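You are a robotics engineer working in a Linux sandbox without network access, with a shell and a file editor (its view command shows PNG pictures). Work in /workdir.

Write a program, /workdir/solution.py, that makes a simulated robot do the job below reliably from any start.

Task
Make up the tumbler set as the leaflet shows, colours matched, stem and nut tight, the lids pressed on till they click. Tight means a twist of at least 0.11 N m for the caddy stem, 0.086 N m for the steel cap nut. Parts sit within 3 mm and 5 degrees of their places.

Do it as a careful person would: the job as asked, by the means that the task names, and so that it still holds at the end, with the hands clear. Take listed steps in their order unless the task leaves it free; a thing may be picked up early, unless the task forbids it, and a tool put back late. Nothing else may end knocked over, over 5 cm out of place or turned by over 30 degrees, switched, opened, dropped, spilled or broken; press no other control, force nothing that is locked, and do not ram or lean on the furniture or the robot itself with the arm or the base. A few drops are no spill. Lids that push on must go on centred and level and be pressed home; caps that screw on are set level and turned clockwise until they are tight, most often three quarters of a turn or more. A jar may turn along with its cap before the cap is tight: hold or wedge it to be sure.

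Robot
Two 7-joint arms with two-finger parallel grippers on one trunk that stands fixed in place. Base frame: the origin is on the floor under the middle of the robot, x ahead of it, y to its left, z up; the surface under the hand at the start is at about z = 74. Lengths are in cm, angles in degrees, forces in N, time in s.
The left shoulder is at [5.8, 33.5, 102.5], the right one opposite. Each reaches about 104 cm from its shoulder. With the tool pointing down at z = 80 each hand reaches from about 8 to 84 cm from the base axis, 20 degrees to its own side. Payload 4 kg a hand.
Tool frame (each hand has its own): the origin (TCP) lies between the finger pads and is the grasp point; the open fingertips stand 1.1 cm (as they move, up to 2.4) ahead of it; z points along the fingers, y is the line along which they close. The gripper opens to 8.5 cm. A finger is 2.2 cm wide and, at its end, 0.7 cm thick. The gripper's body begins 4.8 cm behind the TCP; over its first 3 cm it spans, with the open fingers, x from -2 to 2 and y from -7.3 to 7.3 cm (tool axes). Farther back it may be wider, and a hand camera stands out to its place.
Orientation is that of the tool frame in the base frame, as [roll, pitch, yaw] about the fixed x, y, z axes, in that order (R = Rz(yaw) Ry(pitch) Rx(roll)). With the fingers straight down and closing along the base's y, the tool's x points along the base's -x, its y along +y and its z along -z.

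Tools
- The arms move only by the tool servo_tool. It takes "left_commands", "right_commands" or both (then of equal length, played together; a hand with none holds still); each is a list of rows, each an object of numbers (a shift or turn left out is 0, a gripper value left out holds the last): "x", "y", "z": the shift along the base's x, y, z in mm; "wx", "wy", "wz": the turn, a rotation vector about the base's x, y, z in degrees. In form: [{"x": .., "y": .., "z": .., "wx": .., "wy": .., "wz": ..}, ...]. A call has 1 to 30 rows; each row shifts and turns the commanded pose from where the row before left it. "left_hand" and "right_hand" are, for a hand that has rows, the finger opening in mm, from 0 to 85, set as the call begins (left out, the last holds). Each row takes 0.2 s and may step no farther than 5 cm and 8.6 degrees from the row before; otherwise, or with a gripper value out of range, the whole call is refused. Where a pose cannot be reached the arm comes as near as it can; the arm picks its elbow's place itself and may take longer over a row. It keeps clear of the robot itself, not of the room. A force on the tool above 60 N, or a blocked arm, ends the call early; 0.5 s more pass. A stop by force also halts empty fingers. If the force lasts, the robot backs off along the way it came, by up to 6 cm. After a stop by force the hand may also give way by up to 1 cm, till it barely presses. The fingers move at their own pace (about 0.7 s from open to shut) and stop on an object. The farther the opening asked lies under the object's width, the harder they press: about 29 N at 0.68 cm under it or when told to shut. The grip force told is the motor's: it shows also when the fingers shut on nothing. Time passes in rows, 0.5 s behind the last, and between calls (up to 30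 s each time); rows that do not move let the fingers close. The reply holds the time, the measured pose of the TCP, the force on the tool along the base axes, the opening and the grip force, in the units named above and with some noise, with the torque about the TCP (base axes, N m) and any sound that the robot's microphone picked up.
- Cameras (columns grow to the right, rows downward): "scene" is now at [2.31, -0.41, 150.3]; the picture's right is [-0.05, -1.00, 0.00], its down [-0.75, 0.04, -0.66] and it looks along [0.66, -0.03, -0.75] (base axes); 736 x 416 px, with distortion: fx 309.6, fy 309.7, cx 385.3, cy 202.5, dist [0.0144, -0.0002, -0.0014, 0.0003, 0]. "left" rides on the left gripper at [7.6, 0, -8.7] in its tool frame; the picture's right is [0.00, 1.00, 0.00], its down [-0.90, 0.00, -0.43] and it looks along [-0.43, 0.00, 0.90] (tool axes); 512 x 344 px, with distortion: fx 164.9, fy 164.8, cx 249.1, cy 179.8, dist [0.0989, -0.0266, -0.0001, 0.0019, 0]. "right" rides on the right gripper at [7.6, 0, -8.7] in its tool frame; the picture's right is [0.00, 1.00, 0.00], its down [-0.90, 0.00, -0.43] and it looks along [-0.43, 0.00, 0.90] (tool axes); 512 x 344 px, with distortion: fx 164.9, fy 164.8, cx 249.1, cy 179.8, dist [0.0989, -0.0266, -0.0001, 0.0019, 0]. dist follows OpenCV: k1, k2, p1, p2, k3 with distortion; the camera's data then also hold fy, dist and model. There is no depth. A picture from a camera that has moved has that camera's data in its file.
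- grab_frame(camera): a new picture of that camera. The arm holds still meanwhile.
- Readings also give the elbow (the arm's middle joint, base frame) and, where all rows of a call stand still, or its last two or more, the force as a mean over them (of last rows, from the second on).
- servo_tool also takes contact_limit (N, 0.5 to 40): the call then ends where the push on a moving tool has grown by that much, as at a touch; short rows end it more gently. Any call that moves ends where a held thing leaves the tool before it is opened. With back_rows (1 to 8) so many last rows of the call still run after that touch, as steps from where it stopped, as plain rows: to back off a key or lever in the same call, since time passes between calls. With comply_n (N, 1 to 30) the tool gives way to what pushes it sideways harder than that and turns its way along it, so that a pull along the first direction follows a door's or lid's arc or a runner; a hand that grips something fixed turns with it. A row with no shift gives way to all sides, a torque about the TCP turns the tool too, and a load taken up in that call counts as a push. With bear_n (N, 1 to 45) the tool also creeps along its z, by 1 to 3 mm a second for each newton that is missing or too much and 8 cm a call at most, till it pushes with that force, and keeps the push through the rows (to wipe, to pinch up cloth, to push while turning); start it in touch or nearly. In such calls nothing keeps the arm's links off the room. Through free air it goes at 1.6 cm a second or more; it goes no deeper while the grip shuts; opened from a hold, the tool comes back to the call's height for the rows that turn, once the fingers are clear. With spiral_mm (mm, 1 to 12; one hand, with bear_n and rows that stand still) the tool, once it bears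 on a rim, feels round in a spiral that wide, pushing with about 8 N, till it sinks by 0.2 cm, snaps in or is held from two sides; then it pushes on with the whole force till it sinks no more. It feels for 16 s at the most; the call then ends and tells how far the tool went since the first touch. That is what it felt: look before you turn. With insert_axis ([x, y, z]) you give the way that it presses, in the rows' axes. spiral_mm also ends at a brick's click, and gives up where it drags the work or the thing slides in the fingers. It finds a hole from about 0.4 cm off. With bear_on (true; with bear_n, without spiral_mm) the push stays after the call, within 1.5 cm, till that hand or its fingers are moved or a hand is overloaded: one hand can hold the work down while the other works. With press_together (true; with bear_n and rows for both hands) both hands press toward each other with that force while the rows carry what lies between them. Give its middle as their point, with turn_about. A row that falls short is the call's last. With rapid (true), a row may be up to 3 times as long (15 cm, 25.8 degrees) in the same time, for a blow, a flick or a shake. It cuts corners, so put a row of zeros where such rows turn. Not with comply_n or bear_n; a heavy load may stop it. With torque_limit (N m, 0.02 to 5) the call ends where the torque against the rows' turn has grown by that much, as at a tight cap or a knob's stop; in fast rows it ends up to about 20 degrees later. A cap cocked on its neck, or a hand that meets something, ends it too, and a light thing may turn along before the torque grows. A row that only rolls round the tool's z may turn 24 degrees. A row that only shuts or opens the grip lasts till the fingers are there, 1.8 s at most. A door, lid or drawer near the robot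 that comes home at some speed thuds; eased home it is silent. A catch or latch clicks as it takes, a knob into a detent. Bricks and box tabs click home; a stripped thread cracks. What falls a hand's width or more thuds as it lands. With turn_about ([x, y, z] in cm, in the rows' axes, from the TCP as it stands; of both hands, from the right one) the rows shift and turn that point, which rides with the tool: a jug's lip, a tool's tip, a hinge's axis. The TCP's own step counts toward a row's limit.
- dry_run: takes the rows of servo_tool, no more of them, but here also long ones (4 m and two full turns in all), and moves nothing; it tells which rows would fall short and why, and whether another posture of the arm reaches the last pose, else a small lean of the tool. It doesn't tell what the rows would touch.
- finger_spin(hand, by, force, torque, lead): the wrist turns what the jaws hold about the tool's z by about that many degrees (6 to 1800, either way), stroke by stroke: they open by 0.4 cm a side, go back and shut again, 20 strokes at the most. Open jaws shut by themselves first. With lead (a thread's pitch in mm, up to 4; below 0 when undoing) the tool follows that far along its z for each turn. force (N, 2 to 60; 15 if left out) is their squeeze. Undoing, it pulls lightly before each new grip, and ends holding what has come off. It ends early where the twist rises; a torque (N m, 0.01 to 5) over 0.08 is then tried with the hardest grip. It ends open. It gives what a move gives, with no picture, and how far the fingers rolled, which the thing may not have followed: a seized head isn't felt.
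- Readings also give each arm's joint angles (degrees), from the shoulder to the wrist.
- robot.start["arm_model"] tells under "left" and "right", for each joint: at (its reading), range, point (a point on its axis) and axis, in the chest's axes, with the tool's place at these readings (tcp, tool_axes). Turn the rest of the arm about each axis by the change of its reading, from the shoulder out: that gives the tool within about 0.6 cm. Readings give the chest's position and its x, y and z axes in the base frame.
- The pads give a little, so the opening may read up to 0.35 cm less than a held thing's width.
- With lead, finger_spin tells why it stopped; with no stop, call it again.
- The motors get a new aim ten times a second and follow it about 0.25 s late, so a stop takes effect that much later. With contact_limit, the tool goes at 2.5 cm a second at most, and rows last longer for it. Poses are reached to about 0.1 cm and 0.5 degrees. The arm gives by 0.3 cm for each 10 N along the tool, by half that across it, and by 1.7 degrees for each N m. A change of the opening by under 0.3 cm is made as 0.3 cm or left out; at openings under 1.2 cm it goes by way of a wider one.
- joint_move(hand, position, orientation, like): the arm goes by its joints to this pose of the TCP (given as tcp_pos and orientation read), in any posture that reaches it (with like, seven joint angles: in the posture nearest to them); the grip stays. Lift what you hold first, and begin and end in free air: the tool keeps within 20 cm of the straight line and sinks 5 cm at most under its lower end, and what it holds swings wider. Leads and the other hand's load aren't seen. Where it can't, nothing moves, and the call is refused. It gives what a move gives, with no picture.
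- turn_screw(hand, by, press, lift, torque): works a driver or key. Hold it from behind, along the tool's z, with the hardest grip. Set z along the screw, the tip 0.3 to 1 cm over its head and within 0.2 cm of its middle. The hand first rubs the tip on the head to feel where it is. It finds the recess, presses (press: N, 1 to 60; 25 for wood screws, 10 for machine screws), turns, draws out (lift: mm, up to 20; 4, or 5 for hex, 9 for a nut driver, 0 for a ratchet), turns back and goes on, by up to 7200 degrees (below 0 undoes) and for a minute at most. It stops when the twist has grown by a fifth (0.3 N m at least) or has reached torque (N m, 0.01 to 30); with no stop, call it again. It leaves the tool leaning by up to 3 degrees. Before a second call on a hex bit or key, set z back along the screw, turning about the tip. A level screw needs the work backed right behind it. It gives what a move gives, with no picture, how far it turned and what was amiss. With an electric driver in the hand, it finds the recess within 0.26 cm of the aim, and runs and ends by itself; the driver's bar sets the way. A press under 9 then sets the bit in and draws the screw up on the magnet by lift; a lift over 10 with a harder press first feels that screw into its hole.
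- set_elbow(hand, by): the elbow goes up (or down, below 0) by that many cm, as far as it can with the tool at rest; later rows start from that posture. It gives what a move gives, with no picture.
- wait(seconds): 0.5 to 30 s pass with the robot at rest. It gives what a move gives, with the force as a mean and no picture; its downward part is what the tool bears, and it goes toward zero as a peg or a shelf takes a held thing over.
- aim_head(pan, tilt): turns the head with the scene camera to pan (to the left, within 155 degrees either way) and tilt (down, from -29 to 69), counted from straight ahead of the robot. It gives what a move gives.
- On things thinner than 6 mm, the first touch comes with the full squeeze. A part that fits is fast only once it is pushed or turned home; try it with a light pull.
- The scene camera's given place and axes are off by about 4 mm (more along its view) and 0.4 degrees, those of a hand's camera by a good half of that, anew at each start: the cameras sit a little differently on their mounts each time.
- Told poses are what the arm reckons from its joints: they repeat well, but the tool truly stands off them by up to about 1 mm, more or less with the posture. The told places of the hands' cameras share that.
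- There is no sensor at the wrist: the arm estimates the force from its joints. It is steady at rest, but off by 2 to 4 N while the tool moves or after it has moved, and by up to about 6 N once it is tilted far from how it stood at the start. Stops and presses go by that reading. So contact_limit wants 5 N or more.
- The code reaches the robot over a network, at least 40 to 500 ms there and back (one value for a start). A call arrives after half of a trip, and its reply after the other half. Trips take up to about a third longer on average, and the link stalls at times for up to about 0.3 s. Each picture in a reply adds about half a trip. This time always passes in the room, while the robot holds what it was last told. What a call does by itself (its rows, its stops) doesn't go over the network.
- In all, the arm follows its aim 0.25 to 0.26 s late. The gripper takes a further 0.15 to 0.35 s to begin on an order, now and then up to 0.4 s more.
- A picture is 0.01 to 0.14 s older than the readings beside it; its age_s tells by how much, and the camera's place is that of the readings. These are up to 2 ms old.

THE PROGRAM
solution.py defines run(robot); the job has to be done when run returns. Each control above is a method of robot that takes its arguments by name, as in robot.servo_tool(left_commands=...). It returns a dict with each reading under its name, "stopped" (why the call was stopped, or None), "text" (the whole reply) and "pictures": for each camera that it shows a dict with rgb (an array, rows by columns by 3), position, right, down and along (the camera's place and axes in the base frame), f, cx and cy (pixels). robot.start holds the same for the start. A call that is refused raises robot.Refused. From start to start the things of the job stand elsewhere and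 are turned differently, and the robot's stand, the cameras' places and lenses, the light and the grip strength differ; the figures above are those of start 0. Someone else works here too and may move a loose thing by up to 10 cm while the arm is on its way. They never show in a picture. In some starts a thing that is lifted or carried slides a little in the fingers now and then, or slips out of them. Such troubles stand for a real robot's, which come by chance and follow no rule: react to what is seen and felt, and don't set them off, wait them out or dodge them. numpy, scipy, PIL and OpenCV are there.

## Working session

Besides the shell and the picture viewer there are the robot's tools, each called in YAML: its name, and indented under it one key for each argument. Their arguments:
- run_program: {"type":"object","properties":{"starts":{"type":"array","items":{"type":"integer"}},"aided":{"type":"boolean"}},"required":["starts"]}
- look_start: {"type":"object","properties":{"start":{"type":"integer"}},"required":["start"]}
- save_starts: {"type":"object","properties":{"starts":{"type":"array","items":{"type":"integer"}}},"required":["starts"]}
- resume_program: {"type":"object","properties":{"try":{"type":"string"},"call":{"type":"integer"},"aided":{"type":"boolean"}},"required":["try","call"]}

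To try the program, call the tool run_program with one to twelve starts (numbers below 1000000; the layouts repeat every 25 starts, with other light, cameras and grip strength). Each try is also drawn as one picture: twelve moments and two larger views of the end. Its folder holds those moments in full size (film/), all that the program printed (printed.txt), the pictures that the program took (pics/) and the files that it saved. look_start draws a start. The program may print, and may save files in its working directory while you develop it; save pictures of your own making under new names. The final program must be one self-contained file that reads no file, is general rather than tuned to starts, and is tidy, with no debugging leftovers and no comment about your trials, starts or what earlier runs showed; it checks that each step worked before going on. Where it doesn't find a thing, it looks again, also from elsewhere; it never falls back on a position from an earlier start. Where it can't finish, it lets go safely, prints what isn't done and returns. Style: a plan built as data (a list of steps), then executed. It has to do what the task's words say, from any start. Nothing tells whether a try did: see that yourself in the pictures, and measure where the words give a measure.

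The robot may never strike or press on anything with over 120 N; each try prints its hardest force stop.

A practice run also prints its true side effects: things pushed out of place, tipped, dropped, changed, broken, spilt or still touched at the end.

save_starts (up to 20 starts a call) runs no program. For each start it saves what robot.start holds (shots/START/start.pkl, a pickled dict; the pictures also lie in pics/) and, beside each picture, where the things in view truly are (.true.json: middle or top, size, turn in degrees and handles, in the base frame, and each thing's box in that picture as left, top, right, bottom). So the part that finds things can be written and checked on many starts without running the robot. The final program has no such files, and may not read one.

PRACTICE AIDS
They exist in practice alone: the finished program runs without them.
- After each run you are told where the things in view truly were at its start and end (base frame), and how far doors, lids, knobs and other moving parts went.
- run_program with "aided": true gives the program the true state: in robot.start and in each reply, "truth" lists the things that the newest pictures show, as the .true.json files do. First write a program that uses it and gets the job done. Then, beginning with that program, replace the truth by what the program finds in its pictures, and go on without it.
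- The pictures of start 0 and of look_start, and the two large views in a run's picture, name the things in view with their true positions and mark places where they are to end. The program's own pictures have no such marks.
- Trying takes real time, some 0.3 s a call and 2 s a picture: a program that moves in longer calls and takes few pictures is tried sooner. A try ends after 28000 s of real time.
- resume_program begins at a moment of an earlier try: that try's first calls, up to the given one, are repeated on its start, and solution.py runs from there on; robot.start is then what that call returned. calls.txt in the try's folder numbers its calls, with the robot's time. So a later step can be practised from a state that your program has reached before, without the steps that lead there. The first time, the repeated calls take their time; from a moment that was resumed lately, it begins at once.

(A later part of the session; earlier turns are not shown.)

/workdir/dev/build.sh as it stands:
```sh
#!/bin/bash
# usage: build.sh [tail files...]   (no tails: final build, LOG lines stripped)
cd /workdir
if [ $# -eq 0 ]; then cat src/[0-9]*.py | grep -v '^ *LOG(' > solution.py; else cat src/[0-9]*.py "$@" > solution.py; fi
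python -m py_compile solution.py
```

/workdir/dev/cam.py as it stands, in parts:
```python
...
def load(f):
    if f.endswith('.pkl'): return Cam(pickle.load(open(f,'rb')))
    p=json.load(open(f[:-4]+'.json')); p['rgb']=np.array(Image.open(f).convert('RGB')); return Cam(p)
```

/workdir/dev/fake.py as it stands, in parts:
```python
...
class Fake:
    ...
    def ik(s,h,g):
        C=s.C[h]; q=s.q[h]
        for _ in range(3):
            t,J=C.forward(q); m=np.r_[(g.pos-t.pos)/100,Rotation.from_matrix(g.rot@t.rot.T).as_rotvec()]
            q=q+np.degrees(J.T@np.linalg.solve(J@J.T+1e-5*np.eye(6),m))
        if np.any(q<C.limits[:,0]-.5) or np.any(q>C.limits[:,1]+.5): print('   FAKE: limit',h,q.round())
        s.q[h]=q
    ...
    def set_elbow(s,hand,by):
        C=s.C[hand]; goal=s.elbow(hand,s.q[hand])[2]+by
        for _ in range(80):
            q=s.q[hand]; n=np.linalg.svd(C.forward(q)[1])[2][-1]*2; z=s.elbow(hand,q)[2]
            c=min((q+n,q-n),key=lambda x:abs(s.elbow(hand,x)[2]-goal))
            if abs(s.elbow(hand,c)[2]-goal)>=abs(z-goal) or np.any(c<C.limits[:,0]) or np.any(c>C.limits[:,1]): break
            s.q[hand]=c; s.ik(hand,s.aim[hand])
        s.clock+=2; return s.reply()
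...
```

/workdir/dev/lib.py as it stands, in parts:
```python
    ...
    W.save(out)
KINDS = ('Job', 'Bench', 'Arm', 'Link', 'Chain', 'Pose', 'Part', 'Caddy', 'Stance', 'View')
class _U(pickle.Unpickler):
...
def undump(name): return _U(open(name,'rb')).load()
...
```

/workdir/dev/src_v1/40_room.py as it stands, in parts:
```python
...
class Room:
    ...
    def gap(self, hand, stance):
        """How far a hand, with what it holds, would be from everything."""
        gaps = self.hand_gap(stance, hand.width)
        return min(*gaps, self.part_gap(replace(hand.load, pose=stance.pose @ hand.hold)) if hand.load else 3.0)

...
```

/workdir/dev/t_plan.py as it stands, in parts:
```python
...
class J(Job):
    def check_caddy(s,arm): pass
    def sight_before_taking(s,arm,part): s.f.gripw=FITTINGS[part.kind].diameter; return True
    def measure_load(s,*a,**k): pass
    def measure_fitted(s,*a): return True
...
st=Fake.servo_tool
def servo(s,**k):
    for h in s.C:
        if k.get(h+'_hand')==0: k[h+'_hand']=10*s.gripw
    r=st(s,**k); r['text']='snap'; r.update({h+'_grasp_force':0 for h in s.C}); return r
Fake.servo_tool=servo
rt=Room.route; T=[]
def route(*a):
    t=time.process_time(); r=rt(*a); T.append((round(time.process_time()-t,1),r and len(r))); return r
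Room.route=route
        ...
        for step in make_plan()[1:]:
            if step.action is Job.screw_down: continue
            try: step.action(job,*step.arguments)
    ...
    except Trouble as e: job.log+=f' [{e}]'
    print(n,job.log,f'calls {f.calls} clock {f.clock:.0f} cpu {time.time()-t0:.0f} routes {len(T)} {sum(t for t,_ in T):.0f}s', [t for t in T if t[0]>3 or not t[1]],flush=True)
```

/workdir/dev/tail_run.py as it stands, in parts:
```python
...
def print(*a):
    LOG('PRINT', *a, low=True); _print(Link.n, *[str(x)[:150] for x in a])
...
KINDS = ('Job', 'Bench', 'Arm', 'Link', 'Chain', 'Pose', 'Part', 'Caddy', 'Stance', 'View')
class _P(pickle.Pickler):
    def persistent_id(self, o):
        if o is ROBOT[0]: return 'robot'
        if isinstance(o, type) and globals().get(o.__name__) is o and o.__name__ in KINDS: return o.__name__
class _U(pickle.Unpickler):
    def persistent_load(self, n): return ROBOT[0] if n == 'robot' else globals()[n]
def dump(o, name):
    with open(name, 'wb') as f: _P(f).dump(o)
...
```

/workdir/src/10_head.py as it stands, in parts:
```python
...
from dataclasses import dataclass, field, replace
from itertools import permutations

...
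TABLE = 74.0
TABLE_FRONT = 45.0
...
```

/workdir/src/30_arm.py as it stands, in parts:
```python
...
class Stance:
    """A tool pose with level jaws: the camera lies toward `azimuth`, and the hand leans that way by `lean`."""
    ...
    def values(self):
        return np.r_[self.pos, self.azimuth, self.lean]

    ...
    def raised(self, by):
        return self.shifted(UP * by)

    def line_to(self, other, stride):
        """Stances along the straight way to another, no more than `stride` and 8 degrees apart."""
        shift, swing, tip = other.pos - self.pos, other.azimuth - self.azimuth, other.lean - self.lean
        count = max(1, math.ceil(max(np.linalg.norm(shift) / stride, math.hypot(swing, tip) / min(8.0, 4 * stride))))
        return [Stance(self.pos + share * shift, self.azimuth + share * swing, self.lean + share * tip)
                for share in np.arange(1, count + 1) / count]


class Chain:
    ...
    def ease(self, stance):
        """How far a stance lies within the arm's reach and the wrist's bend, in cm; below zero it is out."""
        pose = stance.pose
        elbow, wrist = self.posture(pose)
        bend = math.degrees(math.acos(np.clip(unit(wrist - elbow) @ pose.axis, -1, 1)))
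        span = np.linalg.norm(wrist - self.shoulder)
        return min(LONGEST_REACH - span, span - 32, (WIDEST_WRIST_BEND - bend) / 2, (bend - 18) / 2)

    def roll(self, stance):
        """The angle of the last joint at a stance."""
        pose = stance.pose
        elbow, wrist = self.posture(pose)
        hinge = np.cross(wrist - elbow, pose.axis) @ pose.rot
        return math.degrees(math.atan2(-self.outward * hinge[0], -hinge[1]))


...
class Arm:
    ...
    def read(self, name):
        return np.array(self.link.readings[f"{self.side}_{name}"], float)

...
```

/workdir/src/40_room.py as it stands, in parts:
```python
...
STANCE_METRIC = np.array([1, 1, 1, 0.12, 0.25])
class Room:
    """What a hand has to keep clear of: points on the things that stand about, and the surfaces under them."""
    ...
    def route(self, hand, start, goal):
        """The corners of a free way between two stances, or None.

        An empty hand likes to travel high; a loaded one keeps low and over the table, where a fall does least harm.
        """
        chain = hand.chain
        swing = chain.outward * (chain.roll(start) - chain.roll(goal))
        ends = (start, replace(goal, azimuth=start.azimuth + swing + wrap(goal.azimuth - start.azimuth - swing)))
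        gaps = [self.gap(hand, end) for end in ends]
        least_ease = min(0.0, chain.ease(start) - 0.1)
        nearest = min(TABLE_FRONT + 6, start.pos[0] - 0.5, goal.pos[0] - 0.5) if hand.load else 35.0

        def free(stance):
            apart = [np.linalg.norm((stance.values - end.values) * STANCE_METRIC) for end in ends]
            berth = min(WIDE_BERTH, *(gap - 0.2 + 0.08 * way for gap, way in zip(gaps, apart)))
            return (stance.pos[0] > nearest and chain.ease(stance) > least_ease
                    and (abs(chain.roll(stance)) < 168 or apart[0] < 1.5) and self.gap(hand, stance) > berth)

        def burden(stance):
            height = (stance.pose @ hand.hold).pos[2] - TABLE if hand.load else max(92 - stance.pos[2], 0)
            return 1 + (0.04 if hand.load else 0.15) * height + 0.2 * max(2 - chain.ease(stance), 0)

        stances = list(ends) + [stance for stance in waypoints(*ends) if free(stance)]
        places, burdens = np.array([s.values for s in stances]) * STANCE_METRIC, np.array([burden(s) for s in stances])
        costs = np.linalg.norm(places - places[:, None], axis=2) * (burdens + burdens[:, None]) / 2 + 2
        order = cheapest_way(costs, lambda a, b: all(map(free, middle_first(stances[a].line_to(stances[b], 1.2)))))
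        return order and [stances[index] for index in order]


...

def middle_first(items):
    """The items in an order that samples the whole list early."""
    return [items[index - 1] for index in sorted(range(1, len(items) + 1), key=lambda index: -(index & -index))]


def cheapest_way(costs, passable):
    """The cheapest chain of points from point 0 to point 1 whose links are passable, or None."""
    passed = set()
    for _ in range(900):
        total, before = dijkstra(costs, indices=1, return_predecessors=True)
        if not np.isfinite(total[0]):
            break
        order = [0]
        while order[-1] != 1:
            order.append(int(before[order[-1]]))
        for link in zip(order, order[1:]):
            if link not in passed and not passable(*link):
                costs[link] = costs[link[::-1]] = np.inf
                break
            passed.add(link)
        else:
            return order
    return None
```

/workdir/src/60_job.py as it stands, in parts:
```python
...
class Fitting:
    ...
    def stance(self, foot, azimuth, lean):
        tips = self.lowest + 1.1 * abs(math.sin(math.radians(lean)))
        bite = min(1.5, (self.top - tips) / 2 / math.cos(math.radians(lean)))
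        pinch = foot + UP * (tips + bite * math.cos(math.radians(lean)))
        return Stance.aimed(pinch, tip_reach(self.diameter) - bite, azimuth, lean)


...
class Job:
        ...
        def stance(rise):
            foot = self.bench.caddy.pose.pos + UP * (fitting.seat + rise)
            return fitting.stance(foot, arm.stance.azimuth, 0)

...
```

```bash
cd /workdir && sed -i 's/t,J=C.forward(q)/t,_,J=C.forward(q)/; s/np.linalg.svd(C.forward(q)\[1\])/np.linalg.svd(C.forward(q)[2])/' dev/fake.py; export OMP_NUM_THREADS=1 OPENBLAS_NUM_THREADS=1; timeout 550 python dev/t_plan.py 4 -v > /tmp/p4.txt; grep -v "^lower\|^press" /tmp/p4.txt | sed 's/, /,/g' | cut -c1-230 | sed -n '10,48p'; tail -1 /tmp/p4.txt
```

```text
route right [[42,-52,104,135,0],[62,-42,99,123,7],[72,-40,93,120,8]]
grip stem right [ 72.34 -39.89  88.84 120.     8.  ] 1.8 0.0
route right [[72,-40,93,120,8],[65,-30,93,156,8],[58,-1,93,170,8]]
route right [[58,-1,94,170,8],[61,-4,94,168,4],[57,-33,92,167,0],[58,-40,81,170,0]]
grip grip right [ 57.6  -40.    77.08 170.     0.  ] 4.4 0.0
route right [[58,-40,81,170,0],[58,-4,98,187,0],[58,-1,98,190,0]]
route right [[58,-1,96,-170,0],[61,-4,97,-172,0],[63,-32,92,-251,0],[64,-36,84,-291,0],[65,-36,81,-290,0]]
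grip nut right [ 65.2 -36.   77.4  70.    0. ] 1.94 0.0
route right [[65,-36,81,70,0],[63,-35,82,68,0],[58,-2,98,102,0],[58,-1,98,100,0]]
route left [[42,52,104,-135,0],[52,27,94,-53,17],[55,24,82,-30,24]]
grip purple boot left [ 54.55  23.68  78.15 -30.    24.  ] 5.0 0.0
route left [[55,24,82,-30,24],[57,13,83,12,24],[63,4,81,50,24]]
hand over green boot [72.   -0.88 74.  ]
route right [[42,-52,104,135,0],[53,13,92,190,0],[61,21,82,210,20]]
grip green boot right [  60.74   21.34   78.13 -150.     20.  ] 5.0 0.0
route right [[61,21,82,-150,20],[70,8,84,-196,20],[72,-1,79,-220,20]]
route right [[72,-1,81,140,20],[72,-1,88,140,20],[71,-12,94,139,10],[63,-10,88,-98,0],[71,-5,84,-97,24],[72,-2,82,-100,24]]
grip green boot right [  71.89   -1.51   77.55 -100.     24.  ] 5.0 0.0
route right [[72,-2,82,-100,24],[69,-2,82,-94,24],[62,-6,81,-80,24]]
route left [[42,52,104,-135,0],[50,34,91,-151,9],[53,32,82,-150,24]]
grip orange boot left [  53.05   32.48   78.15 -150.     24.  ] 5.0 0.0
route left [[53,32,82,-150,24],[51,-4,82,-170,24],[53,-5,81,-170,24]]
route left [[53,-5,82,-170,24],[46,-1,91,-153,24],[64,31,91,-149,24],[67,37,82,-150,24]]
grip teal boot left [  66.65   37.28   78.15 -150.     24.  ] 5.0 0.0
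route left [[67,37,82,-150,24],[65,37,84,-161,24],[53,4,81,-200,24]]
hand over purple tumbler [54.   19.12 74.6 ]
route left [[53,4,82,160,24],[56,9,87,162,24],[63,23,92,226,10],[75,33,87,230,10]]
grip purple tumbler left [  74.71   33.5    83.46 -130.     10.  ] 4.2 0.0
route left [[75,33,87,-130,10],[68,32,91,-135,5],[54,19,85,-180,10]]
route left [[54,19,87,-180,10],[56,20,92,-22,15],[54,19,88,50,18]]
grip purple tumbler left [54.16 19.31 83.54 50.   18.  ] 4.2 0.0
route left [[54,19,88,50,18],[61,5,89,50,18],[63,4,88,50,18]]
hand over green tumbler [72.   -0.88 74.  ]
route left [[63,4,87,50,18],[61,10,92,52,18],[56,38,92,131,20],[55,40,88,130,20]]
grip green tumbler left [ 54.62  39.81  83.55 130.    20.  ] 4.2 0.0
route left [[55,40,88,130,20],[70,3,88,110,20],[72,-1,84,110,20]]
route right [[42,-52,104,135,0],[70,-3,92,-99,26],[72,-1,87,-100,26]]
grip green tumbler right [  71.94   -1.23   82.96 -100.     26.  ] 4.2 0.0
route right [[72,-1,87,-100,26],[71,-5,90,-100,26],[62,-6,88,-90,26]]
4  ws:r8/170 bg:r0/190 sn:r0/100 pb:l24/50 * gb:r20/140 gb:r24/280 ob:l24/190 tb:l24/160 * pt:l10/180 pt:l18/50 * gt:l20/110 gt:r26/270 * ot:l10/160 ot:l26/180 tt:l18/150 pl:r8/200 [press the far left lid till it clicks: the purple lid does not click] gl:r8/310 [press the far right lid till it clicks: the green lid does not click] ol:r15/230 [press the near right lid till it clicks: the orange lid does not click] * tl:r0/190 tl:r15/170 [press the near left lid till it clicks: the teal lid does not click] ss:r-10/40 ss:r20/280 ss:r20/200 ss:r30/160 calls 430 clock 939 cpu 173 routes 157 121s [(1.4, None), (1.2, None), (1.8, None), (1.7, None), (1.3, None), (1.1, None), (1.5, None), (1.7, None), (1.3, None), (1.2, None), (1.8, None), (1.8, None), (1.3, None), (1.2, None), (1.6, None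), (1.8, None), (2.0, None), (2.0, None), (1.8, None), (1.5, None), (1.4, None), (1.4, None), (1.4, None), (1.3, None), (1.4, None), (1.4, None), (1.4, None), (1.5, None), (1.9, None), (1.9, None), (1.8, None), (1.5, None), (1.6, None), (1.4, None), (1.7, None), (1.6, None), (1.6, None), (1.1, None), (1.2, None), (2.4, None), (2.5, None), (2.6, None), (2.5, None), (2.9, None), (2.7, None), (1.8, None), (1.8, None), (1.9, None), (1.8, None), (2.8, None), (2.7, None)]
```

```bash
cd /workdir && python - <<'E'
p='dev/t_plan.py'; s=open(p).read()
s=s.replace("T.append((round(time.process_time()-t,1),r and len(r))); return r","T.append((round(time.process_time()-t,1),r and len(r))); ALL.append(copy.deepcopy((a,r))); return r").replace("rt=Room.route; T=[]","import copy; rt=Room.route; T=[]; ALL=[]")
s=s.replace("[t for t in T if t[0]>3 or not t[1]],flush=True)","'failed',sum(not t[1] for t in T),flush=True); dump(ALL,f'/tmp/routes{n}.pkl'); ALL.clear()")
s=s.replace("r['text']='snap';","r['text']='snap';").replace("if step.action is Job.screw_down: continue","if step.action is Job.screw_down: continue").replace("    return True\n","    return True\n")
s=s.replace("def servo(s,**k):\n","def servo(s,**k):\n    if k.get('contact_limit')==5:\n        for h in s.C:\n            if h+'_commands' in k: k[h+'_commands']=k[h+'_commands'][:-3]\n")
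open(p,'w').write(s)
p='dev/lib.py'; s=open(p).read()
s=s.replace("KINDS = (","KINDS = ('Room','Hand',")+'''
class _P(pickle.Pickler):
    def persistent_id(self, o):
        if isinstance(o, type) and globals().get(o.__name__) is o and o.__name__ in KINDS: return o.__name__
def dump(o, name):
    with open(name, 'wb') as f: _P(f).dump(o)
'''
open(p,'w').write(s)
E
export OMP_NUM_THREADS=1 OPENBLAS_NUM_THREADS=1; (timeout 550 python dev/t_plan.py 4 | cut -c1-400 & timeout 550 python dev/t_plan.py 2 | cut -c1-400; wait)
cat > /tmp/d3.py <<'E'
import sys; sys.path.insert(0,'/workdir/dev')
from lib import *
seen=set()
for (room,hand,a,b),r in undump('/tmp/routes4.pkl'):
    if r is None:
        k=(hand.load and hand.load.name,tuple(b.pos.round()))
        if k in seen: continue
        seen.add(k); c=hand.chain
        print(k[0],c.outward,*[f"| {s.values.round().astype(int)} e{c.ease(s):.1f} r{c.roll(s):.0f} g"+','.join(f'{room.gap(hand,s.raised(h)):.1f}' for h in (0,2,4,8)) for s in (a,b)])
E
python /tmp/d3.py | head -16
```

```text
2  ws:r8/180 bg:r0/180 * sn:r30/250 sn:l-0/270 pb:l24/60 gb:r12/20 * ob:l20/310 ob:r24/270 tb:l24/130 pt:l26/70 * gt:l10/160 gt:r18/310 ot:l26/180 tt:l18/140 pl:r-0/190 gl:r8/310 ol:r15/230 tl:r15/170 ss:r-10/40 ss:r20/280 ss:r20/200 ss:r30/160 calls 419 clock 936 cpu 146 routes 124 89s failed 28
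4  ws:r8/170 bg:r0/190 sn:r0/100 pb:l24/50 * gb:r20/140 gb:r24/280 ob:l24/190 tb:l24/160 * pt:l10/180 pt:l18/50 * gt:l20/110 gt:r26/270 * ot:l10/160 ot:l26/180 tt:l18/150 pl:r8/200 gl:r8/310 ol:r15/230 * tl:r0/190 tl:r15/170 ss:r-10/40 ss:r20/280 ss:r20/200 ss:r30/160 calls 434 clock 941 cpu 199 routes 157 125s failed 51
green boot -1.0 | [ 61  21  82 260  24] e4.6 r-153 g1.8,2.3,2.3,3.0 | [ 63  -6  81 310  24] e5.0 r-80 g1.5,2.6,2.9,2.9
green boot 1.0 | [ 61  21  82 220  24] e17.4 r62 g3.0,3.0,3.0,3.0 | [ 62  -6  81 250  24] e0.2 r59 g1.4,1.5,1.4,0.3
purple tumbler 1.0 | [ 75  34  88 110  18] e5.1 r-117 g3.0,3.0,3.0,3.0 | [63  4 88 50 18] e4.8 r-86 g1.5,2.0,2.0,2.0
green tumbler -1.0 | [ 54  19  88 280  18] e5.4 r-137 g3.0,3.0,3.0,3.0 | [ 63  -6  88 310  18] e4.9 r-85 g1.5,2.0,2.0,2.0
green tumbler -1.0 | [ 54  19  87 270  10] e3.6 r-150 g3.0,3.0,3.0,3.0 | [ 62  -5  88 320  10] e5.3 r-81 g1.5,2.0,2.0,2.0
orange tumbler 1.0 | [ 76  25  88 220  18] e7.2 r101 g3.0,3.0,3.0,3.0 | [ 53  -5  88 210  18] e13.0 r69 g1.5,1.9,1.9,1.9
purple lid 1.0 | [ 50 -28  82 170  22] e5.0 r104 g3.0,3.0,3.0,3.0 | [63  4 90 60 22] e5.7 r-93 g1.5,2.0,1.9,2.9
purple lid -1.0 | [ 51 -28  81 160   0] e14.1 r107 g3.0,3.0,3.0,3.0 | [62  3 89 80  0] e2.8 r32 g0.9,1.1,1.8,2.9
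purple lid -1.0 | [  51  -28   82 -170    8] e9.6 r127 g3.0,3.0,3.0,3.0 | [62  4 90 90  8] e0.3 r46 g0.8,1.0,1.4,2.7
teal lid -1.0 | [ 66 -31  82 130   8] e14.5 r89 g2.0,1.9,1.9,3.0 | [ 53   4  90 130   8] e9.7 r61 g1.5,2.0,1.8,2.8
teal lid -1.0 | [ 66 -31  81 150   0] e11.8 r119 g1.9,3.0,3.0,3.0 | [ 54   4  89 170   0] e9.7 r107 g0.9,1.1,1.8,2.8
straw -1.0 | [ 73 -34  92 120  20] e7.1 r88 g0.6,2.6,3.0,3.0 | [ 53   4 101 170  20] e12.1 r94 g1.4,3.0,3.0,3.0
```

```bash
cd /workdir && python - <<'E'
p='src/40_room.py'; s=open(p).read()
old=s[s.index("def cheapest_way(costs, passable):"):]
new='''def cheapest_way(costs, passable):
    """A cheap chain of points from point 0 to point 1 whose links are passable, or None."""
    passable = cache(passable)
    near = costs <= np.sort(costs, axis=1)[:, :14].max(axis=1)
    near[:2] = True
    links = np.where(near | near.T, costs, np.inf)
    while True:
        total, before = dijkstra(links, indices=1, return_predecessors=True)
        if not np.isfinite(total[0]):
            return None
        order = [0]
        while order[-1] != 1:
            order.append(int(before[order[-1]]))
        blocked = next((link for link in zip(order, order[1:]) if not passable(*link)), None)
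        if blocked is None:
            break
        links[blocked] = links[blocked[::-1]] = np.inf
    for index in range(len(order) - 2, 0, -1):
        first, middle, last = order[index - 1:index + 2]
        if costs[first, last] < costs[first, middle] + costs[middle, last] and passable(first, last):
            del order[index]
    return order
'''
s=s.replace(old,new); open(p,'w').write(s)
p='src/10_head.py'; s=open(p).read()
s=s.replace("from itertools import permutations","from functools import cache\nfrom itertools import permutations"); open(p,'w').write(s)
E
cat > dev/t_route.py <<'E'
import sys; sys.path.insert(0,'/workdir/dev')
from lib import *
seen=set(); T=[]; ok=0; N=[]
for (room,hand,a,b),r0 in undump(sys.argv[1]):
    k=(hand.load and hand.load.name,tuple(a.values.round()),tuple(b.pos.round()))
    if k in seen or (r0 and len(sys.argv)>2): continue
    seen.add(k); c=hand.chain; t=time.process_time(); r=room.route(hand,a,b); T.append(time.process_time()-t); ok+=bool(r); r and N.append(len(r))
    if not r: print(k[0],c.outward,*[f"| {s.values.round().astype(int)} e{c.ease(s):.1f} r{c.roll(s):.0f} g"+','.join(f'{room.gap(hand,s.raised(h)):.1f}' for h in (0,2,4,8)) for s in (a,b)],round(T[-1],1))
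print(ok,len(T),'time',np.mean(T).round(2),np.max(T).round(1),'corners',np.mean(N).round(1))
E
export OMP_NUM_THREADS=1 OPENBLAS_NUM_THREADS=1; (python dev/t_route.py /tmp/routes4.pkl f > /tmp/a.txt & python dev/t_route.py /tmp/routes2.pkl f > /tmp/b.txt; wait); tail -n 12 /tmp/a.txt /tmp/b.txt
```

```text
==> /tmp/a.txt <==
green boot 1.0 | [ 56  19  82 230  12] e18.0 r60 g3.0,3.0,3.0,3.0 | [ 62  -6  81 250  12] e2.4 r56 g0.9,0.4,0.0,0.0 0.8
green boot -1.0 | [ 54  21  82 180  18] e5.5 r100 g3.0,3.0,3.0,3.0 | [ 63  -6  81 320  18] e4.5 r-74 g1.4,1.4,2.5,2.9 0.4
green boot 1.0 | [ 53  21  82 200  24] e7.5 r64 g3.0,3.0,3.0,3.0 | [ 62  -6  81 250  24] e0.2 r59 g1.4,1.5,1.4,0.3 0.7
green boot 1.0 | [ 54  21  82 220  12] e14.4 r67 g3.0,3.0,3.0,3.0 | [ 62  -6  81 250  12] e2.4 r56 g0.9,0.4,0.0,0.0 0.7
green tumbler -1.0 | [ 54  19  88 280  18] e5.4 r-137 g3.0,3.0,3.0,3.0 | [ 63  -6  88 310  18] e4.9 r-85 g1.5,2.0,2.0,2.0 0.4
green tumbler -1.0 | [ 54  19  87 270  10] e3.6 r-150 g3.0,3.0,3.0,3.0 | [ 62  -5  88 320  10] e5.3 r-81 g1.5,2.0,2.0,2.0 0.4
green tumbler -1.0 | [ 56  19  88 270  18] e5.2 r-147 g3.0,3.0,3.0,3.0 | [ 63  -6  88 310  18] e4.9 r-85 g1.5,2.0,2.0,2.0 0.4
green tumbler -1.0 | [ 56  19  87 260  10] e2.8 r-158 g3.0,3.0,3.0,3.0 | [ 62  -5  88 320  10] e5.3 r-81 g1.5,2.0,2.0,2.0 0.4
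green tumbler -1.0 | [ 54  21  88 270  18] e5.4 r-150 g3.0,3.0,3.0,3.0 | [ 63  -6  88 310  18] e4.9 r-85 g1.5,2.0,2.0,2.0 0.5
green tumbler -1.0 | [ 54  21  87 270  10] e2.2 r-149 g3.0,3.0,3.0,3.0 | [ 62  -5  88 320  10] e5.3 r-81 g1.5,2.0,2.0,2.0 0.4
purple lid 1.0 | [ 50 -28  82 160  15] e3.4 r123 g3.0,3.0,3.0,3.0 | [63  4 90 50 15] e4.8 r-88 g1.5,2.0,1.9,2.9 0.4
26 45 time 0.61 1.3 corners 4.6

==> /tmp/b.txt <==
orange boot 1.0 | [54 30 82 30 20] e14.7 r-56 g2.7,3.0,3.0,3.0 | [ 52 -20  80 210  20] e3.1 r73 g1.5,3.0,3.0,3.0 0.6
orange boot 1.0 | [54 30 82 20 30] e8.6 r-42 g2.5,3.0,3.0,3.0 | [ 51 -20  80 210  30] e3.2 r68 g1.5,3.0,3.0,3.0 0.6
orange boot 1.0 | [ 54  30  82 210   0] e16.9 r102 g1.5,2.2,3.0,3.0 | [ 52 -20  79 230   0] e1.7 r68 g1.5,3.0,3.0,3.0 0.7
orange boot 1.0 | [54 30 82 30 10] e19.2 r-65 g2.1,2.9,3.0,3.0 | [ 52 -22  80 160  10] e5.0 r126 g1.5,3.0,3.0,3.0 0.6
orange boot 1.0 | [ 54  30  82 210   0] e16.9 r102 g1.5,2.2,3.0,3.0 | [ 52 -22  79 170   0] e0.2 r132 g1.5,3.0,3.0,3.0 0.5
orange boot 1.0 | [ 58  16  82 270  18] e12.7 r29 g2.3,2.4,2.4,3.0 | [ 53  -9  81 230  18] e7.7 r53 g1.5,1.4,2.5,2.8 0.5
green tumbler -1.0 | [ 52  21  87 270  10] e3.1 r-151 g3.0,3.0,3.0,3.0 | [ 63  -8  88 320  10] e6.0 r-79 g1.5,2.0,2.0,2.0 0.4
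green tumbler -1.0 | [ 54  16  87 280  10] e4.7 r-139 g3.0,3.0,3.0,3.0 | [ 63  -8  88 320  10] e6.0 r-79 g1.5,2.0,2.0,2.0 0.5
18 26 time 0.65 1.2 corners 5.1
```

```bash
cd /workdir && python - <<'E'
p='src/40_room.py'; s=open(p).read()
old=s[s.index("        stances = list(ends) + [stance for stance in waypoints"):s.index("def middle_first(items):")]
new='''        def passable(first, second):
            return all(map(free, middle_first(stances[first].line_to(stances[second], 1.2))))

        for count, spread in ((250, 8), (900, 14)):
            stances = list(ends) + [stance for stance in waypoints(*ends, count, spread) if free(stance)]
            places = np.array([stance.values for stance in stances]) * STANCE_METRIC
            burdens = np.array([burden(stance) for stance in stances])
            lengths = np.linalg.norm(places - places[:, None], axis=2)
            order = cheapest_way(lengths * (burdens + burdens[:, None]) / 2 + 2, passable)
            if order:
                return [stances[index] for index in order]
        return None


def waypoints(start, goal, count, spread):
    """Stances that a way may pass: straight above its ends, and scattered about and above the line between them."""
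    random = np.random.default_rng(0)
    shares = np.clip(random.uniform(-0.4, 1.4, (count, 1)) + random.normal(0, 0.25, (count, 2)), 0, 1)
    values = start.values + shares[:, [0, 0, 0, 1, 1]] * (goal.values - start.values)
    scatter = random.normal(size=(count, 5)) * [1, 0.7, 1.6, 2, 0] * random.uniform(1, spread, (count, 1))
    scatter[:, 2] = abs(scatter[:, 2])
    values[:, 4] *= random.choice([1, 1, 0.5, 0], count)
    return [end.raised(rise) for end in (start, goal) for rise in (2, 4, 7, 10, 14, 19)] + [
        Stance(row[:3], row[3], row[4]) for row in values + scatter]


'''
s=s.replace(old,new)
s=s.replace("min(TABLE_FRONT + 6, start.pos[0]","min(TABLE_FRONT + 3.5, start.pos[0]")
old=s[s.index("            height = (stance.pose @ hand.hold)"):s.index("        def passable(")]
new='''            strain = 1 + 0.2 * max(2 - chain.ease(stance), 0)
            if hand.load:
                return strain + 0.04 * (stance.pos[2] - TABLE) + 0.15 * max(TABLE_FRONT + 9 - stance.pos[0], 0)
            return strain + 0.15 * max(92 - stance.pos[2], 0)

'''
s=s.replace(old,new); open(p,'w').write(s)
E
export OMP_NUM_THREADS=1 OPENBLAS_NUM_THREADS=1; (python dev/t_route.py /tmp/routes4.pkl f > /tmp/a.txt & python dev/t_route.py /tmp/routes2.pkl f > /tmp/b.txt; wait); tail -n 8 /tmp/a.txt /tmp/b.txt
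```

```text
==> /tmp/a.txt <==
45 45 time 0.9 2.2 corners 5.1

==> /tmp/b.txt <==
26 26 time 0.86 1.8 corners 5.4
```

```bash
cd /workdir && bash dev/build.sh dev/tail_run.py && export OMP_NUM_THREADS=1 OPENBLAS_NUM_THREADS=1; (nohup python dev/t_plan.py 4 2 1 3 5 6 7 8 9 10 11 12 > /tmp/plan.txt 2>&1 &)
```

```text
(no output)
```

run_program:
  starts: [1,2]

```text
start 1: the program ran to its end; ended at 331 s after 181 calls; force stops 0; side effects: none; picture: runs/033_start1/film.png
truly, at the start (base frame, cm): tumbler caddy middle [66.6, -0.9, 75.6], turned -91.0 degrees; teal silicone boot middle [52.3, 40.3, 75.9], turned -84.0 degrees; teal tumbler middle [68.4, 25.5, 79.3], turned -90.0 degrees; steel straw middle [75.9, -15.4, 81.7], turned -91.0 degrees; orange silicone boot middle [55.6, 29.7, 75.9], turned 47.0 degrees; orange tumbler middle [76.1, 25.5, 79.3], turned -90.0 degrees; steel straw middle [75.8, -20.6, 81.7], turned -91.0 degrees; green silicone boot middle [60.9, 22.5, 75.9], turned -90.0 degrees; green tumbler middle [74.3, 34.8, 79.3], turned -170.0 degrees; steel straw middle [75.7, -25.8, 81.7], turned -91.0 degrees; purple silicone boot middle [54.5, 17.7, 75.9], turned 5.0 degrees; purple tumbler middle [60.1, 40.4, 79.3], turned 49.0 degrees; steel straw middle [75.5, -31.0, 81.7], turned -91.0 degrees; round caddy grip middle [53.6, -31.6, 75.5], turned 102.0 degrees; teal tumbler lid middle [62.6, -46.1, 74.8], turned 1.0 degrees; orange tumbler lid middle [70.7, -14.8, 75.4], turned -101.0 degrees
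truly, at the end (base frame, cm): tumbler caddy middle [58.0, -0.8, 75.6], turned -91.0 degrees; teal silicone boot middle [52.3, 40.3, 75.9], turned -84.0 degrees; teal tumbler middle [68.4, 25.5, 79.3], turned -90.0 degrees; steel straw middle [75.9, -15.4, 81.7], turned -91.0 degrees; orange silicone boot middle [55.6, 29.7, 75.9], turned 47.0 degrees; orange tumbler middle [76.1, 25.5, 79.3], turned -90.0 degrees; steel straw middle [75.8, -20.6, 81.7], turned -91.0 degrees; green silicone boot middle [60.9, 22.5, 75.9], turned -90.0 degrees; green tumbler middle [74.3, 34.8, 79.3], turned -170.0 degrees; steel straw middle [75.7, -25.8, 81.7], turned -91.0 degrees; purple silicone boot middle [54.5, 17.7, 75.9], turned 5.0 degrees; purple tumbler middle [60.1, 40.4, 79.3], turned 49.0 degrees; steel straw middle [75.5, -31.0, 81.7], turned -91.0 degrees; round caddy grip middle [53.6, -31.6, 75.5], turned 102.0 degrees; teal tumbler lid middle [62.6, -46.1, 74.8], turned 1.0 degrees; orange tumbler lid middle [70.7, -14.8, 75.4], turned -101.0 degrees
45 find the kit and draw the caddy near: the caddy's rings are not where they were seen
79 find the kit and draw the caddy near: the caddy's rings are not where they were seen
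113 find the kit and draw the caddy near: the caddy's rings are not where they were seen
147 find the kit and draw the caddy near: the caddy's rings are not where they were seen
181 find the kit and draw the caddy near: the caddy's rings are not where they were seen
181 Not done: find the kit and draw the caddy near; set the stem on its stud; screw the stem tight; slide the grip on; set the cap nut on; screw the cap nut tight;

start 2: the program ran to its end; ended at 617 s after 359 calls; force stops 0; side effects: tb nut is still touched; picture: runs/033_start2/film.png
truly, at the start (base frame, cm): tumbler caddy middle [67.6, -5.0, 75.6], turned -90.0 degrees; teal silicone boot middle [60.9, 28.5, 75.9], turned -90.0 degrees; teal tumbler middle [68.4, 20.5, 79.3], turned -90.0 degrees; steel straw middle [73.5, -21.4, 81.7], turned -92.0 degrees; orange silicone boot middle [53.4, 28.5, 75.9], turned -90.0 degrees; orange tumbler middle [76.1, 20.5, 79.3], turned -90.0 degrees; steel straw middle [73.3, -26.6, 81.7], turned -92.0 degrees; green silicone boot middle [60.9, 17.5, 75.9], turned -90.0 degrees; green tumbler middle [52.8, 20.1, 79.3], turned 9.0 degrees; steel straw middle [73.1, -31.7, 81.7], turned -92.0 degrees; purple silicone boot middle [52.8, 12.6, 75.9], turned 91.0 degrees; purple tumbler middle [76.0, 34.6, 79.3], turned -159.0 degrees; steel straw middle [72.9, -36.9, 81.7], turned -92.0 degrees; round caddy grip middle [61.1, -36.0, 75.5], turned -128.0 degrees; teal tumbler lid middle [53.6, -34.1, 75.4], turned -13.0 degrees; orange tumbler lid middle [66.2, -21.6, 75.4], turned -107.0 degrees
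truly, at the end (base frame, cm): tumbler caddy middle [58.0, -5.1, 75.6], turned -90.0 degrees; teal silicone boot middle [60.9, 28.5, 75.9], turned -90.0 degrees; teal tumbler middle [68.4, 20.5, 79.3], turned -90.0 degrees; steel straw middle [73.5, -21.4, 81.7], turned -92.0 degrees; orange silicone boot middle [53.4, 28.5, 75.9], turned -90.0 degrees; orange tumbler middle [76.1, 20.5, 79.3], turned -90.0 degrees; steel straw middle [73.3, -26.6, 81.7], turned -92.0 degrees; green silicone boot middle [60.9, 17.5, 75.9], turned -90.0 degrees; green tumbler middle [52.8, 20.1, 79.3], turned 9.0 degrees; steel straw middle [73.1, -31.7, 81.7], turned -92.0 degrees; purple silicone boot middle [52.8, 12.6, 75.9], turned 91.0 degrees; purple tumbler middle [76.0, 34.6, 79.3], turned -159.0 degrees; steel straw middle [72.9, -36.9, 81.7], turned -92.0 degrees; round caddy grip middle [57.9, -5.1, 92.0], turned -108.0 degrees; teal tumbler lid middle [53.6, -34.1, 75.4], turned -13.0 degrees; orange tumbler lid middle [66.2, -21.6, 75.4], turned -107.0 degrees
266 screw the cap nut tight: the caddy is not where it was
282 screw the cap nut tight: the caddy is not where it was
331 screw the cap nut tight: the caddy is not where it was
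344 screw the cap nut tight: the caddy is not where it was
359 screw the cap nut tight: the caddy is not where it was
359 Not done: screw the cap nut tight; put the far left boot in; put the far right boot in; put the near right boot in; put the near left boot in; put the far left
```

```bash
cd /workdir; grep "calibrate" runs/033_start1/log.txt | head -4; grep -v "    \. " runs/033_start2/log.txt | grep -v "route\|CHECK" | cut -c1-120 | awk '!/ caddy 1 /' | sed -n '1,95p'; cat /tmp/plan.txt | cut -c1-330
```

```text
  17 31 calibrate right [-0.05 -0.15 -0.07] 1.0
  45 83 calibrate left [-0.09  0.18 -0.09] 0.63
  61 112 calibrate right [-0.15 -0.11 -0.05] 1.0
  79 145 calibrate left [-0.17  0.14 -0.07] 0.63
  0 0 STEP 0 find the kit and draw the caddy near cpu 0
  17 32 calibrate right [ 0.2  -1.17 -0.02] 1.0
  24 47 caddy 0 [-0.01 -0.04 -0.  ] 0.0 0.99 106
  31 61 caddy 0 [-0.1  -0.02 -0.  ] -0.2 1.0 120
  45 87 calibrate left [ 0.04  0.09 -0.02] 0.99
  49 95 missing []
  49 95 STEP 1 set the stem on its stud cpu 5
  54 107 sight stem [ 0.02 -0.02  0.  ]
  59 116 grip stem right [ 72.58 -42.74  88.84 130.     8.  ] 1.81 37.9
  60 116 load stem 0.93 90 [-0.01  0.01 -0.  ] 0.09
  64 126 load stem 0.93 87 [ 0.03 -0.02  0.04] 0.32
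  64 126   far 0.93 89 [ 0.17 -0.02 -0.46] 1.43
  64 126 caddy 0 [ 0.01 -0.02 -0.  ] -0.1 1.0 177
  68 134 lower stem 0.07
  71 138 fitted stem [ 0.11  0.05 -0.07] 0.2 0.89 157
  71 138 STEP 2 screw the stem tight cpu 8
  81 151    turned 90 0.01 0.0 -0.02 1.81 37.8
  83 155    turned 179 -0.02 0.0 0.03 1.76 37.6
  85 158    turned 270 0.01 0.1 -0.07 1.76 37.5
  88 163 stroke stem 270 None
  100 185    turned 360 0.01 0.0 -0.08 1.76 37.5
  102 189    turned 450 0.02 0.0 0.08 1.76 37.5
  104 192    turned 540 -0.0 -0.0 0.03 1.76 37.2
  107 197 stroke stem 540 None
  118 217    turned 629 0.01 -0.0 0.01 1.81 38.3
  120 221    turned 719 0.01 0.1 0.05 1.81 38.2
  122 224    turned 809 -0.0 0.0 0.1 1.81 37.7
  125 229 stroke stem 809 None
  136 250    turned 899 0.01 -0.0 0.07 1.81 37.9
  138 254    turned 989 0.01 0.1 0.01 1.81 38.2
  140 257    turned 1079 -0.01 -0.0 0.01 1.81 38.0
  143 262 stroke stem 1079 None
  154 283    turned 1169 0.01 0.0 -0.03 1.81 37.2
  156 286    turned 1259 0.01 0.1 0.17 1.81 38.3
  158 290    turned 1330 0.01 -0.0 0.04 1.81 38.2
  160 291    turned 1346 -0.0 0.0 -0.07 1.81 37.8
  163 296 stroke stem 1346 None
  173 313    turned 1362 0.0 -0.1 0.11 1.76 37.9
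  175 315    turned 1378 -0.0 -0.0 -0.06 1.76 37.7
  177 317    turned 1394 0.0 -0.1 0.01 1.76 38.1
  179 318    turned 1410 -0.0 -0.0 0.15 1.76 37.5
  181 320    turned 1426 0.0 -0.0 -0.03 1.76 37.2
  183 322    turned 1442 0.0 -0.1 0.14 1.76 38.0
  185 323    turned 1457 0.06 -0.0 0.22 1.81 37.5
  187 325    turned 1473 0.1 -0.1 0.23 1.81 37.9
! 190 330 stroke stem 1473 grip
  200 344    turned 1489 0.04 -0.0 0.09 1.81 37.4
  202 346    turned 1505 0.11 0.1 0.29 1.81 37.3
! 205 351 stroke stem 1505 grip
  207 352 fitted stem [0.02 0.02 0.04] 0.2 0.83 147
  207 352 STEP 3 slide the grip on cpu 9
  212 363 sight grip [ 0.03 -0.04  0.  ]
  217 373 grip grip right [ 61.11 -36.    77.08 160.     0.  ] 4.28 37.2
  218 373 load grip 0.74 62 [ 0.02 -0.02 -0.  ] 0.09
  222 383 load grip 0.73 64 [ 0.06 -0.02 -0.06] 0.41
  222 383   far 0.86 65 [ 0.15 -0.02 -0.16] 2.08
  222 383 fitted stem [ 0.1  -0.   -0.01] 0.2 0.86 95
  226 391 lower grip -0.04
  229 395 fitted grip [ 0.   -0.   -0.07] 0.1 0.87 87
  229 395 STEP 4 set the cap nut on cpu 12
  233 404 sight nut [ 0.29 -0.43  0.  ]
  239 414 grip nut right [ 49.89 -42.43  77.4  180.     0.  ] 1.92 37.5
  240 414 load nut 0.46 28 [-0.05 -0.   -0.  ] 0.09
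  244 425 load nut 0.68 28 [-0.01 -0.01  0.  ] 0.32
  244 425   far 0.68 28 [-0.04 -0.01  0.02] 0.36
  244 425 caddy 2 [0.01 0.03 0.  ] -0.1 0.92 317
  244 425 fitted stem [0.08 0.04 0.  ] 0.2 0.98 50
  248 433 lower nut 0.01
! 251 436 fitted nut [-0.08 -0.07 -0.02] 0.0 0.5 40
  251 436 STEP 5 screw the cap nut tight cpu 15
  255 439 caddy 3 [-0.01  0.01  0.  ] -0.1 0.88 356
  262 451 caddy 3 [-0.07 -0.04  0.  ] -0.5 0.82 333
  262 451    turned 90 0.02 0.3 0.1 1.96 37.2
  264 454 caddy 3 [0.11 0.03 0.  ] -0.2 0.82 330
  264 454    turned 180 0.04 0.0 0.04 1.92 38.0
! 266 458 caddy 3 [-0.15  0.02  0.  ] -0.2 0.69 334
! 266 458 caddy 3 [-0.16  0.03  0.  ] -0.4 0.69 335
! 266 458 PRINT screw the cap nut tight: the caddy is not where it was
  274 474 caddy 3 [-0.07 -0.03  0.  ] -0.1 0.9 359
  282 486 caddy 3 [-0.06  0.04  0.  ] -0.6 0.74 329
  282 486 caddy 3 [-0.04  0.05  0.  ] -0.5 0.75 330
! 282 486 PRINT screw the cap nut tight: the caddy is not where it was
  289 497 caddy 3 [0.02 0.   0.  ] -0.1 0.88 360
  295 507 caddy 3 [-0.09 -0.01  0.  ] -0.7 0.77 331
  295 507    turned 450 0.01 0.6 0.11 2.0 37.9
  297 510 caddy 3 [0.15 0.03 0.  ] -0.1 0.81 335
  297 510    turned 540 0.02 0.1 -0.05 2.0 37.4
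  299 514 caddy 3 [-0.15  0.02  0.  ] -0.0 0.8 336
  299 514    turned 630 0.01 -0.0 0.04 2.0 37.9
  302 518 stroke nut 630 None
  306 528 caddy 3 [ 0.08 -0.03  0.  ] -0.2 0.9 360
  312 537 caddy 3 [-0.06  0.04  0.  ] -0.6 0.77 332
  312 537    turned 720 0.0 0.4 -0.02 2.0 37.4
  314 541 caddy 3 [ 0.1 -0.1  0. ] -0.1 0.78 333
  314 541    turned 810 0.03 -0.0 0.13 2.0 37.8
4  ws:r8/170 bg:r0/190 sn:r0/100 pb:l24/50 gb:r24/280 ob:l24/190 tb:l24/160 pt:l18/60 * gt:l-0/170 gt:r18/300 ot:l18/210 tt:l18/150 pl:l22/60 gl:r8/310 ol:r15/230 tl:r8/130 ss:r-10/40 ss:r20/280 ss:r20/200 ss:r20/170 calls 380 clock 850 cpu 60 routes 84 32s failed 0
2  ws:r8/180 bg:r0/180 * sn:r30/250 sn:l0/270 pb:l24/60 gb:r12/20 ob:l24/240 tb:l24/130 pt:l18/60 gt:r18/300 ot:l18/210 tt:l18/140 pl:r8/80 gl:r8/310 ol:r15/230 tl:r8/130 ss:r-10/40 ss:r20/280 ss:r20/190 ss:r20/170 calls 383 clock 856 cpu 57 routes 85 31s failed 0
1  ws:r15/220 bg:r-0/190 sn:r-0/180 pb:l24/60 gb:r24/280 ob:r24/230 tb:l18/130 pt:l18/50 * gt:l10/150 gt:r18/300 ot:l18/210 tt:l18/150 pl:r-0/80 gl:r15/310 ol:r15/190 tl:r8/130 ss:l40/70 ss:r20/280 ss:r20/200 ss:r20/170 calls 395 clock 891 cpu 57 routes 87 31s failed 0
3  ws:r8/220 bg:r20/210 sn:r0/190 pb:l24/80 gb:r24/280 ob:l24/200 * tb:l0/230 tb:l24/130 pt:l18/60 * gt:l-0/170 gt:r18/300 ot:l18/210 tt:l18/140 pl:l22/60 gl:r8/320 ol:r22/270 tl:r15/180 ss:l50/70 ss:r20/280 ss:r20/200 ss:r20/170 calls 410 clock 922 cpu 64 routes 91 34s failed 0
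5  ws:r15/180 bg:r0/130 sn:r-0/180 pb:l18/50 gb:r24/310 ob:l24/220 tb:l24/120 pt:l18/60 * gt:l-0/170 gt:r18/290 ot:l18/200 tt:l18/150 pl:r-0/180 gl:r8/310 ol:r22/230 tl:r8/130 ss:l50/70 ss:r20/280 ss:r20/200 ss:r20/160 calls 388 clock 881 cpu 52 routes 87 28s failed 0
6  ws:r15/220 bg:r0/190 sn:r0/180 pb:l24/60 gb:r24/270 ob:l24/250 tb:l24/160 pt:l26/60 * gt:l0/160 gt:r18/290 ot:l18/200 tt:l18/150 pl:r-0/180 gl:r22/270 ol:r15/190 tl:r15/170 ss:r10/210 ss:r20/290 ss:r20/210 ss:r20/160 calls 387 clock 865 cpu 55 routes 85 31s failed 0
7  ws:r15/220 bg:r-0/150 sn:r0/170 pb:r24/100 gb:r24/280 ob:l24/180 tb:l24/170 pt:l26/80 gt:r26/270 ot:l18/210 tt:l18/140 pl:r8/50 gl:r8/310 ol:r15/180 tl:r8/130 ss:r10/210 ss:r20/290 ss:r20/200 ss:r20/170 calls 367 clock 821 cpu 59 routes 79 36s failed 0
8  ws:r15/180 bg:r-0/180 sn:r-0/140 pb:l24/70 gb:r24/270 ob:r24/230 tb:l24/160 pt:l18/70 * gt:l-0/150 gt:r18/320 ot:l26/170 tt:l18/140 pl:r8/70 gl:r8/300 ol:r15/220 tl:r8/120 ss:r10/210 ss:r20/270 ss:r20/200 ss:r20/150 calls 383 clock 858 cpu 53 routes 85 30s failed 0
9  ws:r8/180 bg:r-0/140 * sn:r30/240 sn:r0/110 pb:l24/50 gb:r24/280 ob:l18/230 tb:l24/140 pt:l18/60 * gt:l0/160 gt:r18/300 ot:l18/210 tt:l18/140 pl:r-0/190 gl:r22/270 ol:r15/260 tl:r8/130 ss:l40/70 ss:r20/280 ss:r20/200 ss:r20/170 calls 411 clock 930 cpu 62 routes 91 36s failed 0
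10  ws:r8/180 bg:r0/210 sn:r0/130 pb:l24/60 gb:r24/270 ob:l18/220 tb:l24/100 pt:l18/60 gt:r26/300 ot:l18/210 tt:l18/150 pl:r0/80 gl:r22/290 ol:r8/220 tl:r15/170 ss:r10/210 ss:r20/280 ss:r20/200 ss:r20/160 calls 372 clock 834 cpu 55 routes 81 32s failed 0
11  ws:r8/170 bg:r10/190 sn:r0/210 pb:l24/50 gb:r24/280 ob:l18/220 tb:l24/160 pt:l18/60 gt:l10/270 ot:l18/210 tt:l18/150 pl:r0/80 gl:r15/300 ol:r15/260 tl:r8/130 ss:l30/70 ss:r10/280 ss:r20/190 ss:r20/170 calls 374 clock 835 cpu 69 routes 80 45s failed 0
12  ws:r15/220 bg:r-0/130 sn:r-0/330 pb:l24/50 gb:r24/280 ob:l24/200 tb:l24/130 pt:l18/50 * gt:l10/170 gt:r18/310 ot:l18/210 tt:l18/150 pl:r0/190 gl:r15/310 ol:r15/270 tl:r8/140 ss:l40/70 ss:r20/280 ss:r20/190 ss:r20/170 calls 402 clock 907 cpu 52 routes 87 30s failed 0
```

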